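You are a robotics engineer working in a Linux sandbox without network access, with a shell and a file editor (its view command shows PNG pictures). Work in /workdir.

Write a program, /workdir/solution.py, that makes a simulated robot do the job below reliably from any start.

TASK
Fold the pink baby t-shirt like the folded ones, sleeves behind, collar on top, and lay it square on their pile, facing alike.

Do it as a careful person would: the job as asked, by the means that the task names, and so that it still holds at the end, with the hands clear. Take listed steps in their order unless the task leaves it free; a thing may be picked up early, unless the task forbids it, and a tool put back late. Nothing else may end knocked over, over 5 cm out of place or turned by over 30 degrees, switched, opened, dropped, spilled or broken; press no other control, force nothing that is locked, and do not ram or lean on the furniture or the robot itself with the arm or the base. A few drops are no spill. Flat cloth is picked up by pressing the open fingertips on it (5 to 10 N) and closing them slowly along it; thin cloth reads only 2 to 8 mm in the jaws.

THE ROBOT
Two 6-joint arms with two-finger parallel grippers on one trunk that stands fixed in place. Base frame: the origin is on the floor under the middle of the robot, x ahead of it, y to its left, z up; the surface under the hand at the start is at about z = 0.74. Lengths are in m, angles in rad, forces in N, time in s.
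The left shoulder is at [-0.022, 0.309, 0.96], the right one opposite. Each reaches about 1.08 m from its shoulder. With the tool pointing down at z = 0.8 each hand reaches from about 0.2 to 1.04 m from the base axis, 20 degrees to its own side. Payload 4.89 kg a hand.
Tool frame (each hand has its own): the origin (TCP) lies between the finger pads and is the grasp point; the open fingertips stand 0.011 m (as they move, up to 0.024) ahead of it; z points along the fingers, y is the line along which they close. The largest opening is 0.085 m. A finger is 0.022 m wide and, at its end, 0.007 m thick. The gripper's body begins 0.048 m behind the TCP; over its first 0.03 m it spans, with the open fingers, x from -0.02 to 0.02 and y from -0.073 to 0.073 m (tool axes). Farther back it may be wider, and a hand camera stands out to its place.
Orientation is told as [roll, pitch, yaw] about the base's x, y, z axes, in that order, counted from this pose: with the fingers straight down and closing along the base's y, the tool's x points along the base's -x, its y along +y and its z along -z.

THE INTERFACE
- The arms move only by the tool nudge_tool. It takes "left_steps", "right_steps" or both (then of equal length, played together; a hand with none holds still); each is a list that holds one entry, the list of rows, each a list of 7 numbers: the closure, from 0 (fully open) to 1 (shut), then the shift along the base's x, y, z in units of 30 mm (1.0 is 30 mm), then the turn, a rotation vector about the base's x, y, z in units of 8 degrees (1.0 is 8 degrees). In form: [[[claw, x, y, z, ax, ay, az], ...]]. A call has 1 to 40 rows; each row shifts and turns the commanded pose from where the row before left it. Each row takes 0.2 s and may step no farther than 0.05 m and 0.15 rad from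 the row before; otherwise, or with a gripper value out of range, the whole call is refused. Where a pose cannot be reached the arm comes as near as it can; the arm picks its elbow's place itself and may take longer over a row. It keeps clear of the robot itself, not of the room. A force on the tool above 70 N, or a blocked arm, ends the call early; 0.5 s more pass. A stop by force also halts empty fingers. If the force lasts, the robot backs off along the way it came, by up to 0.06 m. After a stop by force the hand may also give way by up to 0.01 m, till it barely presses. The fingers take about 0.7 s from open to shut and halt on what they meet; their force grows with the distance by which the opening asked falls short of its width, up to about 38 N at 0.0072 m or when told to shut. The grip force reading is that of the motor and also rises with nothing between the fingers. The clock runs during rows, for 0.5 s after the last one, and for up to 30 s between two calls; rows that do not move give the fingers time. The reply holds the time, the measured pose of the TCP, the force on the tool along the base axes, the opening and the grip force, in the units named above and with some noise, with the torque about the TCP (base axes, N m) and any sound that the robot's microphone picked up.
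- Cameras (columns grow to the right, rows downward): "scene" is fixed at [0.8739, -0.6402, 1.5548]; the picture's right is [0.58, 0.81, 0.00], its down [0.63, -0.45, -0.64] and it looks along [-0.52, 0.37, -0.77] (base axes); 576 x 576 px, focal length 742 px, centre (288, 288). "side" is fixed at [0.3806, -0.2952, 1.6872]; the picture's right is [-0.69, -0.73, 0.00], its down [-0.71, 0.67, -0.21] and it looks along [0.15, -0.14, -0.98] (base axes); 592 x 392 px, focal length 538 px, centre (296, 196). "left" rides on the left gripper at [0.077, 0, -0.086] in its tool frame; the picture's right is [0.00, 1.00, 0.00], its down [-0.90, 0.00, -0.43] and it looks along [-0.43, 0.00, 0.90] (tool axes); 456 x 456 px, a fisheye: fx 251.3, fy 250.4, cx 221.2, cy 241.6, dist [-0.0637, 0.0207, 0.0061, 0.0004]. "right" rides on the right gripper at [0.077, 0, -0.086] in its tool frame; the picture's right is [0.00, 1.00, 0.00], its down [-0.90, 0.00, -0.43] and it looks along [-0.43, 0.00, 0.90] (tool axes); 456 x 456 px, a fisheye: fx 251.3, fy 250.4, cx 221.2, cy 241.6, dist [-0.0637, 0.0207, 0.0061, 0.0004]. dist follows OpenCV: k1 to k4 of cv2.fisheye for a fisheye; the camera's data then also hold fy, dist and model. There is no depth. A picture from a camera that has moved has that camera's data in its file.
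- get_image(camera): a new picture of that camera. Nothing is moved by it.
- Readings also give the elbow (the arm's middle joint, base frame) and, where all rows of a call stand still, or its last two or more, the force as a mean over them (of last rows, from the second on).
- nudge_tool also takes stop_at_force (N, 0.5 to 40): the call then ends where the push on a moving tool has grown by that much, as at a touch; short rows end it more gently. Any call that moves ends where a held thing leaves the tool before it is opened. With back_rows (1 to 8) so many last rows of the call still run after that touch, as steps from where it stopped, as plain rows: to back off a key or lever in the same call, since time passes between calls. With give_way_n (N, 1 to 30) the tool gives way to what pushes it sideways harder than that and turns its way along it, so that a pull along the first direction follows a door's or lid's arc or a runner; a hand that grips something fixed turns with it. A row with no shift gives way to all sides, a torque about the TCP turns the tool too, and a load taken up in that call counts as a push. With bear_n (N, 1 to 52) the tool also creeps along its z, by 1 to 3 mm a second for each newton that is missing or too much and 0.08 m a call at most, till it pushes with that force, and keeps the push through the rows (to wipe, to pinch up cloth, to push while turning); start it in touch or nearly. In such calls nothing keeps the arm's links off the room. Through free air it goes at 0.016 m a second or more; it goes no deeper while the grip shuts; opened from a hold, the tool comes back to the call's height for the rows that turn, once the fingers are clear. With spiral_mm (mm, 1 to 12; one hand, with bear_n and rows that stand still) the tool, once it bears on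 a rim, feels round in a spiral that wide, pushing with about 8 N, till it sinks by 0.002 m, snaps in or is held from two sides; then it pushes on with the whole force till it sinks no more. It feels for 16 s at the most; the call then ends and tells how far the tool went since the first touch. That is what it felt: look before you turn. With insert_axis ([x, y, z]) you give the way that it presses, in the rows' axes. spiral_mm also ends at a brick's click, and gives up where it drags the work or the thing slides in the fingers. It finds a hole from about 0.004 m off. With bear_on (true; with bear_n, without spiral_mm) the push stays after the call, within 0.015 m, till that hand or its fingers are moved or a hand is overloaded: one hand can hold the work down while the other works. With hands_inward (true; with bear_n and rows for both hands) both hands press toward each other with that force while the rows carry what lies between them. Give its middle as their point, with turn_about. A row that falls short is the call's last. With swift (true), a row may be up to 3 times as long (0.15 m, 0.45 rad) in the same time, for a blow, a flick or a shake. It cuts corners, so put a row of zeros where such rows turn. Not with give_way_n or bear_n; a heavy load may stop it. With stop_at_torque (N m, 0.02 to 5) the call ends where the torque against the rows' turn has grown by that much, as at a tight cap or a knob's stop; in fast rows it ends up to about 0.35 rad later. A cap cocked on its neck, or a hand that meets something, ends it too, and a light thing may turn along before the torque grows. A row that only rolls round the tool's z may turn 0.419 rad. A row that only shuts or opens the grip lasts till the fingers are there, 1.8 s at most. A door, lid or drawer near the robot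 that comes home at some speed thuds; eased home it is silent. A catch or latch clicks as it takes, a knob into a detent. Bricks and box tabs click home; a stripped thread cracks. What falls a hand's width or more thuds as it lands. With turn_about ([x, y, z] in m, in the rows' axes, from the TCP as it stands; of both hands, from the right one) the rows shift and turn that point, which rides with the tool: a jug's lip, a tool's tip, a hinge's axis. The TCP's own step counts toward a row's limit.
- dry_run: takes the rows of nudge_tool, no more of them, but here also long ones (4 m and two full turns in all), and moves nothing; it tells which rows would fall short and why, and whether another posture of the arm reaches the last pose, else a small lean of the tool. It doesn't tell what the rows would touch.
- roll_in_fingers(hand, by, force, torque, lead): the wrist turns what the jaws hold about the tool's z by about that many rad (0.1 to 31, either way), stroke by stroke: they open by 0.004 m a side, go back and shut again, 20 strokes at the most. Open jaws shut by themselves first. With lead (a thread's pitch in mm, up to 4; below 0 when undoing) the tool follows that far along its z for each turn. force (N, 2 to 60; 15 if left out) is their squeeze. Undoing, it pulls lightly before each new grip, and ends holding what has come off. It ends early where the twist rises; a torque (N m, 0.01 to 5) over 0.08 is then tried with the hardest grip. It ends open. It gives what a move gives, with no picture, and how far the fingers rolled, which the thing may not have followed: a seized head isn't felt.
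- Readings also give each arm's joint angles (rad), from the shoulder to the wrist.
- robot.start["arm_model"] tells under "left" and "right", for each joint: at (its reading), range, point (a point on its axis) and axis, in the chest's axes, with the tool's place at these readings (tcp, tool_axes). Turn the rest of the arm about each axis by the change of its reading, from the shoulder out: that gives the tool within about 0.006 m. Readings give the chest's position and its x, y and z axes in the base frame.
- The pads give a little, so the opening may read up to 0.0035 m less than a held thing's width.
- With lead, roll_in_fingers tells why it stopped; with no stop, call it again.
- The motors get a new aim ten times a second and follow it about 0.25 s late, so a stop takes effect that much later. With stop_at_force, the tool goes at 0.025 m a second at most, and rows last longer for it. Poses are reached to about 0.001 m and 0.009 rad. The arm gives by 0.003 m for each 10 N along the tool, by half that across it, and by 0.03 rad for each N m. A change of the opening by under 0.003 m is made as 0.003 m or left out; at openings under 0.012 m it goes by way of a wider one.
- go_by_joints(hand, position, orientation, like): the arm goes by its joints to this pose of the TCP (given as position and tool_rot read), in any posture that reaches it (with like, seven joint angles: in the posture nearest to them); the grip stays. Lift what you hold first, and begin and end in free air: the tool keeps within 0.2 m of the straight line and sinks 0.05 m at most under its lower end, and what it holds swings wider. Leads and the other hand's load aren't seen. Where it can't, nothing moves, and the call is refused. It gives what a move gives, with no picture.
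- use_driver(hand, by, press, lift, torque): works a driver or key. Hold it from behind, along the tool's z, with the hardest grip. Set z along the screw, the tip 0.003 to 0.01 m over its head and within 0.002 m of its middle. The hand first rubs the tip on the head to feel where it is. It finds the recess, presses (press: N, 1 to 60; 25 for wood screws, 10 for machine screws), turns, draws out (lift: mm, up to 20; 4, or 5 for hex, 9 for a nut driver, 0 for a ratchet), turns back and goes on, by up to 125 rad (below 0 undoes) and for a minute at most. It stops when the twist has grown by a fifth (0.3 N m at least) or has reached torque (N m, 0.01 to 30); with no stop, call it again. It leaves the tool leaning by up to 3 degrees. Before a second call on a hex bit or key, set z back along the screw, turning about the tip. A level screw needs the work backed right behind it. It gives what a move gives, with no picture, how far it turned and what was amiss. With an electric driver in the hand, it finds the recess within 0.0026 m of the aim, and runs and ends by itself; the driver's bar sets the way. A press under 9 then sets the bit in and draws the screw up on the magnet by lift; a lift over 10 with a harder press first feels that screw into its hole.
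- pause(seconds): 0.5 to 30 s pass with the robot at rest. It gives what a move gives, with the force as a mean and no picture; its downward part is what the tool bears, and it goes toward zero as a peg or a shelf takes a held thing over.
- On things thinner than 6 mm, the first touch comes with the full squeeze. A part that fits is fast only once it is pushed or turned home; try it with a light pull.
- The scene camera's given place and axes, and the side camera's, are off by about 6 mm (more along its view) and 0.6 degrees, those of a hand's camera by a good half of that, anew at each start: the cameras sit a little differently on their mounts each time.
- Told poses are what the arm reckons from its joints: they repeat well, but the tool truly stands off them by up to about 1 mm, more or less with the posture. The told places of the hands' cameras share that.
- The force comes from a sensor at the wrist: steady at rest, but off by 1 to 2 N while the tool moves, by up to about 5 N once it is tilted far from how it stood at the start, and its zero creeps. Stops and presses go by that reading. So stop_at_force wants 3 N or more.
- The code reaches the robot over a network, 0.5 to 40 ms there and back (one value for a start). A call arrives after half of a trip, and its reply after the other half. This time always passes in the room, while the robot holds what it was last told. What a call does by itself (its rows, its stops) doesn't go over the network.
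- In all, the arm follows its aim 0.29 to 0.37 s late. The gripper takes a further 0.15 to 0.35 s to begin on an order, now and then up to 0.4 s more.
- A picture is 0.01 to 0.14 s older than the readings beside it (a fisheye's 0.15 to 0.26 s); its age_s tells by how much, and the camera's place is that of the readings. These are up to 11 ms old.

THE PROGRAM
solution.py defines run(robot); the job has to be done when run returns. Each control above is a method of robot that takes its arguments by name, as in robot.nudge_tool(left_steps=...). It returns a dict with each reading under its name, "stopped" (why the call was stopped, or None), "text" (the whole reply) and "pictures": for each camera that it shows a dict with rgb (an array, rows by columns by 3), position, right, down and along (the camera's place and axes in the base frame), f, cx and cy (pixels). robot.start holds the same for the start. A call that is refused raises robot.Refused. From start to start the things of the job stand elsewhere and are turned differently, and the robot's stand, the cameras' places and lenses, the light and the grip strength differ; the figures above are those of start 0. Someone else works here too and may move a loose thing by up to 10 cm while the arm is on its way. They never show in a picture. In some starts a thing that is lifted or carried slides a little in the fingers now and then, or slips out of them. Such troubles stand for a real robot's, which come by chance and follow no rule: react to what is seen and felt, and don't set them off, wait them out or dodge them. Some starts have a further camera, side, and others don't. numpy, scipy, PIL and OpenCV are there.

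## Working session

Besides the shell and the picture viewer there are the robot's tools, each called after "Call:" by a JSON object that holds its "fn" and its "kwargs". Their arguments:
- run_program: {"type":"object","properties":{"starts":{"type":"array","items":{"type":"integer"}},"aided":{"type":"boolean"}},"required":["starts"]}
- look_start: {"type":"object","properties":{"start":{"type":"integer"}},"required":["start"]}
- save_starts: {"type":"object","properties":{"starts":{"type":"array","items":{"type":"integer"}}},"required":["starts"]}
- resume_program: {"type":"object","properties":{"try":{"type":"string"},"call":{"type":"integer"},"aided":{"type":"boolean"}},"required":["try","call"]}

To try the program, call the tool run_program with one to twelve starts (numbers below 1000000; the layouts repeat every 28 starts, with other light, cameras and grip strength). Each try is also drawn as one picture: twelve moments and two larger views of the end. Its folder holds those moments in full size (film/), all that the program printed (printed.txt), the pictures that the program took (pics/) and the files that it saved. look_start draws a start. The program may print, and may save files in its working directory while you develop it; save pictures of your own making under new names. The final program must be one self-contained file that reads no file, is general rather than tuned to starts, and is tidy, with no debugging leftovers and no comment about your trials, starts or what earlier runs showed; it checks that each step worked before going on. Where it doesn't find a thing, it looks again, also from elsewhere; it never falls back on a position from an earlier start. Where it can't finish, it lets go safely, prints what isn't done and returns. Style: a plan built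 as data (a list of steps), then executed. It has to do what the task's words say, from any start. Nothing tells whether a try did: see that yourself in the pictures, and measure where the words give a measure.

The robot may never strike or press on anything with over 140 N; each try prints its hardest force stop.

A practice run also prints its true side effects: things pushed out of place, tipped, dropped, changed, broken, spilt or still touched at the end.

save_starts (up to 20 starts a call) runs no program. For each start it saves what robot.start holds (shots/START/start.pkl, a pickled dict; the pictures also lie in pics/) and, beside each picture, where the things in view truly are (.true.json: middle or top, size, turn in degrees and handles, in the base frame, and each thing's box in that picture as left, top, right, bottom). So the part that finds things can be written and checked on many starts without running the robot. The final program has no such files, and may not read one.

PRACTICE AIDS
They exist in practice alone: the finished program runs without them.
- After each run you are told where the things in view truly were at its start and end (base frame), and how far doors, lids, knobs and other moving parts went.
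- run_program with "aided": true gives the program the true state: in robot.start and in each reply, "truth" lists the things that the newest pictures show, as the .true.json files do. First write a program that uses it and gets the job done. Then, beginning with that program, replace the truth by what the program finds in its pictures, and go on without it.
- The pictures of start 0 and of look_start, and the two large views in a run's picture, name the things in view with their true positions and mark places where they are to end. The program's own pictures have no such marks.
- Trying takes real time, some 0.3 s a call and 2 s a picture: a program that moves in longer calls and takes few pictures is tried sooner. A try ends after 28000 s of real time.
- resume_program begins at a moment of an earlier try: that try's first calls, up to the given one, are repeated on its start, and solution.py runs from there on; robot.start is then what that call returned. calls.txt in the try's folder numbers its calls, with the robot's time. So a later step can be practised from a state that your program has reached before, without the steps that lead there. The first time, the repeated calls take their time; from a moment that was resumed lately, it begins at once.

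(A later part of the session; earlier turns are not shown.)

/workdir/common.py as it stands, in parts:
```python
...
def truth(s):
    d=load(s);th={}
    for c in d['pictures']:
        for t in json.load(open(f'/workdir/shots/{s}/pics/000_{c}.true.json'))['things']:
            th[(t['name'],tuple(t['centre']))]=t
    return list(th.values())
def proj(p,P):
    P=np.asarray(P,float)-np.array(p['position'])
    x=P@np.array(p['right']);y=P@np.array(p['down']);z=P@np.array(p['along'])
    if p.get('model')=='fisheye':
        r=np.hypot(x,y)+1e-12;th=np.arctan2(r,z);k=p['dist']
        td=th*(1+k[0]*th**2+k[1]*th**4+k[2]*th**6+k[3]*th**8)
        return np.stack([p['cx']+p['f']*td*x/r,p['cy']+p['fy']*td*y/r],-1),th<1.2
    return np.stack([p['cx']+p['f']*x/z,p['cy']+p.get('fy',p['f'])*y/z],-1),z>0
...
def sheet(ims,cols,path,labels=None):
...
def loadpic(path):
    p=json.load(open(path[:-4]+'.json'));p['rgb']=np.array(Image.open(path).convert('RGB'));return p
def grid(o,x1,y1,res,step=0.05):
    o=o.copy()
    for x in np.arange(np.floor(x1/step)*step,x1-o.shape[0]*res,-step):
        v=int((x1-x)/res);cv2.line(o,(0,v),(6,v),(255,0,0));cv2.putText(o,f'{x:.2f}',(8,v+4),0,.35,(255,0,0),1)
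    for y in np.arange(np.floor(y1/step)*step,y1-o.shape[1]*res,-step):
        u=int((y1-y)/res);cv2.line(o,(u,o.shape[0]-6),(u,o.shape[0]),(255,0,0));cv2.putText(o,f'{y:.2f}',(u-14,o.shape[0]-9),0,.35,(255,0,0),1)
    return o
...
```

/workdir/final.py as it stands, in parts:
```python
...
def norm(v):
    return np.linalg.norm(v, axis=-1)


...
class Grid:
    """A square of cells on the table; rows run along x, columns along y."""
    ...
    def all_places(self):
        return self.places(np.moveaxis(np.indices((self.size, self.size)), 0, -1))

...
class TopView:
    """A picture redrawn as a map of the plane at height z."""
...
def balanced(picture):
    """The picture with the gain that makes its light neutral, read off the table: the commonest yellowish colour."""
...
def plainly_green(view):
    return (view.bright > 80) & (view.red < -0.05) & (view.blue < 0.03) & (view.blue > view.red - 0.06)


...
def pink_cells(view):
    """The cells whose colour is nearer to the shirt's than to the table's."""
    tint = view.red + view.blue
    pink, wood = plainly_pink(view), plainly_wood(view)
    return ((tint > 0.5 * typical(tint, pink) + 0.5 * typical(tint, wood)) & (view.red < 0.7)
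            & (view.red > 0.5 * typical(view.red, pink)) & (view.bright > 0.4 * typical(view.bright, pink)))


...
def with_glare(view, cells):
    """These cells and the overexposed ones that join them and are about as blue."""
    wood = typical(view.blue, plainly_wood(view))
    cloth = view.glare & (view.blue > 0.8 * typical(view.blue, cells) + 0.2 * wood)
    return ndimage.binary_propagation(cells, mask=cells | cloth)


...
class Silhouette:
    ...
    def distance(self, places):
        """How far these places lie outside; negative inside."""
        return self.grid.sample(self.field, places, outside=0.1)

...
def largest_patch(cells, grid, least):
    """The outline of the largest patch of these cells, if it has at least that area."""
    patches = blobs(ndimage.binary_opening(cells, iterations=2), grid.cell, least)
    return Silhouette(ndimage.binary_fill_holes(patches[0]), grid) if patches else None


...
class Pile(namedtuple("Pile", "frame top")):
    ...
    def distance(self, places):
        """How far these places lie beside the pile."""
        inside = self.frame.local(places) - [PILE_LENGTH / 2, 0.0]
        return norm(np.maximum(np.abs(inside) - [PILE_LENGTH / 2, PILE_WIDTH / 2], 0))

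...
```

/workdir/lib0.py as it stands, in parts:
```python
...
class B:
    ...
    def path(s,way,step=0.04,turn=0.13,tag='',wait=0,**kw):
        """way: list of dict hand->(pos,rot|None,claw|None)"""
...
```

View /workdir/tmp/a.png

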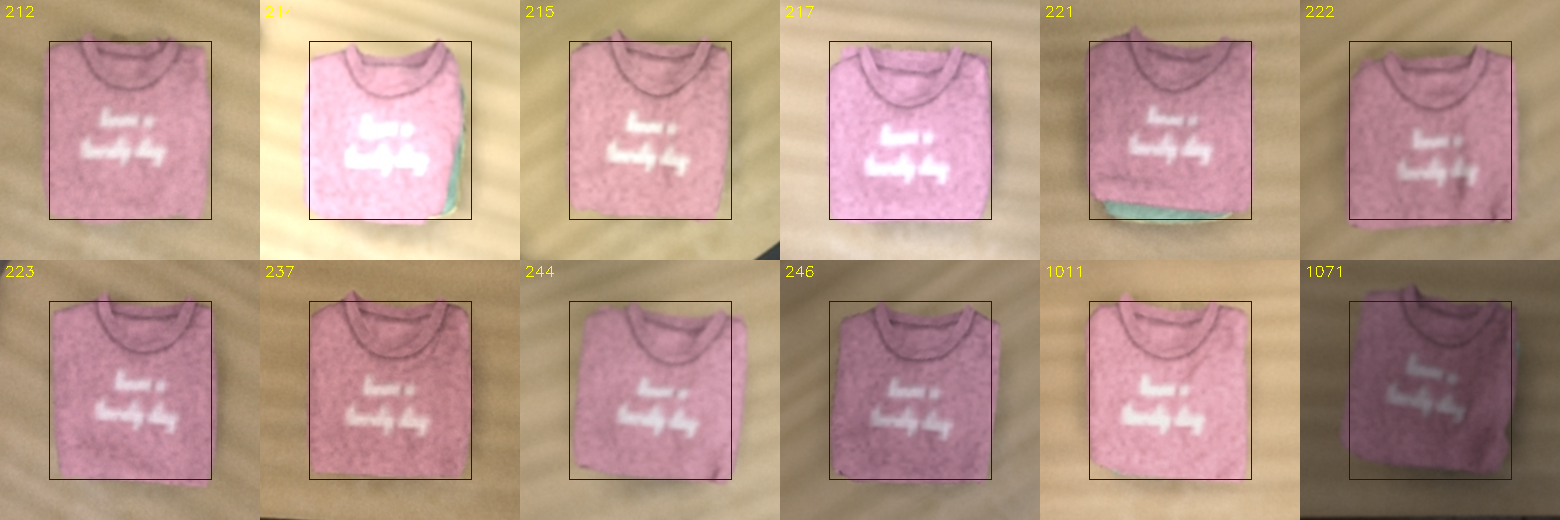

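View /workdir/tmp/b.png

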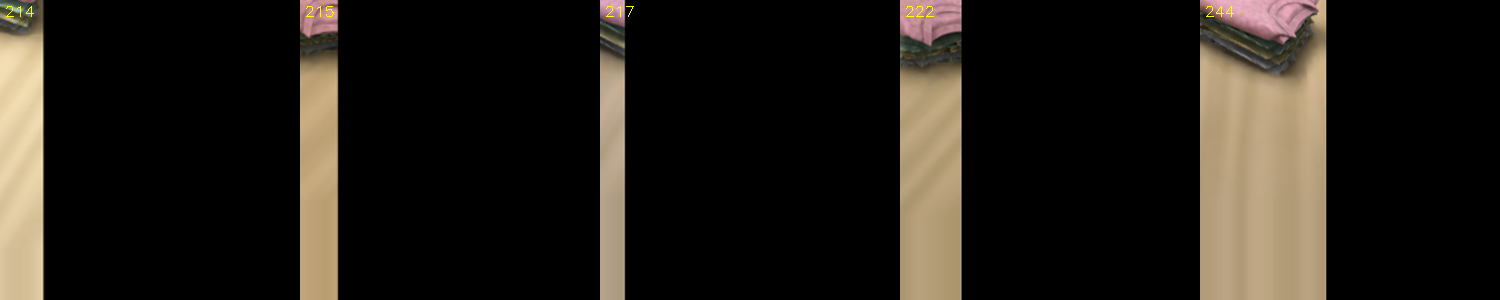

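```bash
cd /workdir; python -W ignore - <<'E'
import sys,glob,cv2; sys.path.insert(0,'/workdir')
import numpy as np, common as C
from final import *
from PIL import Image
ims=[];L=[]
for d in sorted(glob.glob('/workdir/runs/053_start*'),key=lambda d:int(d.split('start')[1])):
    s=int(d.split('start')[1]); T=[t for t in C.truth(s%28 if s%28 not in(7,22) else {7:1071,22:1030}[s%28]) if 'folded' in t['name']]
    c=np.array(T[0]['centre'][:2]+[0.79])
    q=[q for q in map(C.loadpic,sorted(glob.glob(d+'/pics/*_left.png')+glob.glob(d+'/pics/*_right.png'))[-3:]) if q['position'][2]>1.1][-1]
    v=TopView(balanced(q),Grid(c,0.2,0.001),0.805); S=largest_patch(with_glare(v,pink_cells(v)),v.grid,0.01)
    g=ndimage.binary_opening(plainly_green(v),iterations=1); dist=S.distance(v.grid.all_places()[g]) if g.any() else np.zeros(1)
    print(s,'green beside pink, widest mm',round(1000*dist[dist<0.05].max()))
    p=C.loadpic(d+'/pics/000_scene.png'); im=np.array(Image.open(sorted(glob.glob(d+'/film/*'))[-1]).convert('RGB'))
    k=im.shape[0]/p['rgb'].shape[0]; uv,_=C.proj(p,c); uv=uv*k+[(im.shape[1]-k*p['rgb'].shape[1])/2,0]
    r=int(0.16*p['f']/np.linalg.norm(c-p['position'])*k)
    if not(0<uv[0]<im.shape[1] and 0<uv[1]<im.shape[0]): continue
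    ims.append(cv2.resize(cv2.getRectSubPix(im,(2*r,2*r),tuple(map(float,uv))),(340,340),interpolation=cv2.INTER_CUBIC));L.append(s)
C.sheet(ims,4,'/workdir/tmp/b.png',L)
E
```

```text
212 green beside pink, widest mm 0
214 green beside pink, widest mm 9
215 green beside pink, widest mm 0
217 green beside pink, widest mm 0Traceback (most recent call last):
  File "<stdin>", line 8, in <module>
IndexError: list index out of range
```

View /workdir/tmp/b.png

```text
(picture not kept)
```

```bash
cd /workdir; python -W ignore - <<'E'
import sys,glob,cv2; sys.path.insert(0,'/workdir')
import numpy as np, common as C
from final import *
from PIL import Image
ims=[];L=[]
for d in sorted(glob.glob('/workdir/runs/053_start*'),key=lambda d:int(d.split('start')[1])):
    s=int(d.split('start')[1]); T=[t for k in [s%28]+[k for k in range(1000,1080) if k%28==s%28] for t in C.truth(k) if 'folded' in t['name']]
    c=np.array(T[0]['centre'][:2]+[0.79])
    q=[q for q in map(C.loadpic,sorted(glob.glob(d+'/pics/*_left.png')+glob.glob(d+'/pics/*_right.png'))[-3:]) if q['position'][2]>1.1][-1]
    v=TopView(balanced(q),Grid(c,0.2,0.001),0.805); S=largest_patch(with_glare(v,pink_cells(v)),v.grid,0.01)
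    g=ndimage.binary_opening(plainly_green(v),iterations=1); dist=S.distance(v.grid.all_places()[g]) if g.any() else np.zeros(1)
    print(s,'green beside pink, widest mm',round(1000*dist[dist<0.05].max()))
    p=C.loadpic(d+'/pics/000_scene.png'); im=np.array(Image.open(sorted(glob.glob(d+'/film/*'))[-1]).convert('RGB'))
    k=im.shape[0]/p['rgb'].shape[0]; uv,_=C.proj(p,c); uv=uv*k+[(im.shape[1]-k*p['rgb'].shape[1])/2,0]
    r=int(0.16*p['f']/np.linalg.norm(c-p['position'])*k)
    if not(0<uv[0]<im.shape[1] and 0<uv[1]<im.shape[0]): continue
    ims.append(cv2.resize(cv2.getRectSubPix(im,(2*r,2*r),tuple(map(float,uv))),(340,340),interpolation=cv2.INTER_CUBIC));L.append(s)
C.sheet(ims,4,'/workdir/tmp/b.png',L)
E
```

```text
212 green beside pink, widest mm 0
214 green beside pink, widest mm 9
215 green beside pink, widest mm 0
217 green beside pink, widest mm 0
221 green beside pink, widest mm 16
222 green beside pink, widest mm 0
223 green beside pink, widest mm 0
237 green beside pink, widest mm 0
244 green beside pink, widest mm 0
246 green beside pink, widest mm 0
1011 green beside pink, widest mm 0
1071 green beside pink, widest mm 0
```

View /workdir/tmp/b.png

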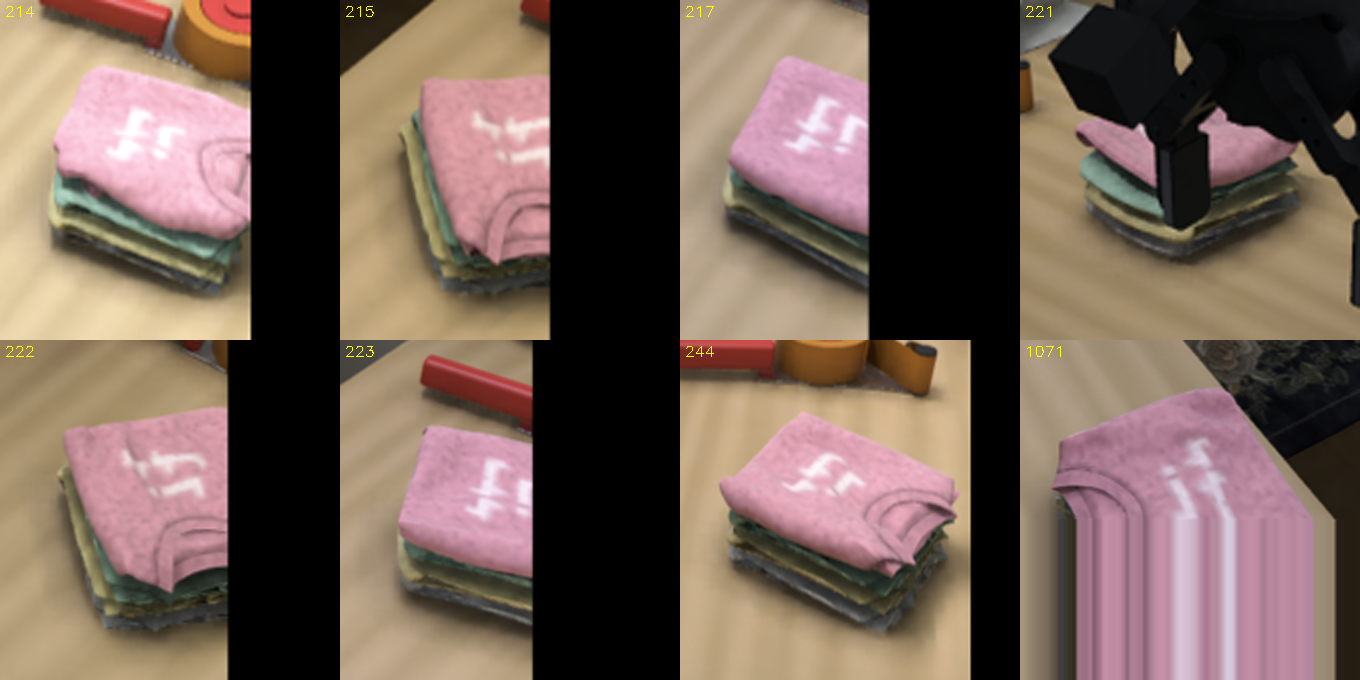

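```bash
cd /workdir; cmp solution.py runs/053_start246/solution.py && echo "identical to the tried file"; grep -nEi "debug|trial|truth|layout|start [0-9]|earlier|open\(|pickle|\.save|todo|print\(" solution.py; sed -n '/^WOOD_TINT/,/^def blobs/p' solution.py; tail -12 solution.py; awk 'length>120' solution.py | wc -l
```

```text
identical to the tried file
1300:            print(f"Not done: {trouble}.")
WOOD_TINT, WOOD_BRIGHT = np.array([0.127, -0.244]), 155      # the table in neutral light


def balanced(picture):
    """The picture with the gain that makes its light neutral, read off the table: the commonest yellowish colour."""
    view = TopView(picture, Grid((0.75, 0.0), 0.5, 0.008), TABLE_Z)
    casts = np.stack([view.red, view.blue], -1) - WOOD_TINT
    lit = (view.bright > max(0.45 * np.percentile(view.bright, 98), 40)) & (norm(casts) < 0.3)
    if lit.sum() < 200:
        return picture
    edges = np.arange(-0.305, 0.31, 0.01)
    votes = np.histogram2d(*casts[lit].T, bins=edges, weights=np.exp(-5 * casts[lit][:, 1]))[0]
    red, blue = edges[list(ndimage.maximum_position(ndimage.gaussian_filter(votes, 2.5, mode="constant")))] + 0.005
    level = typical(view.bright, lit & (norm(casts - [red, blue]) < 0.06))
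    return dict(picture, gain=WOOD_BRIGHT / level * np.exp([-red, 0.0, -blue]))


def blobs(mask, cell, least):

    def park(self):
        self.send("left", PARK["left"], OPEN)


def run(robot):
    job = Job(robot)
    for part in (job.persist, job.let_go, job.return_pile, job.park):
        try:
            part()
        except Exception as trouble:
            print(f"Not done: {trouble}.")
0
```

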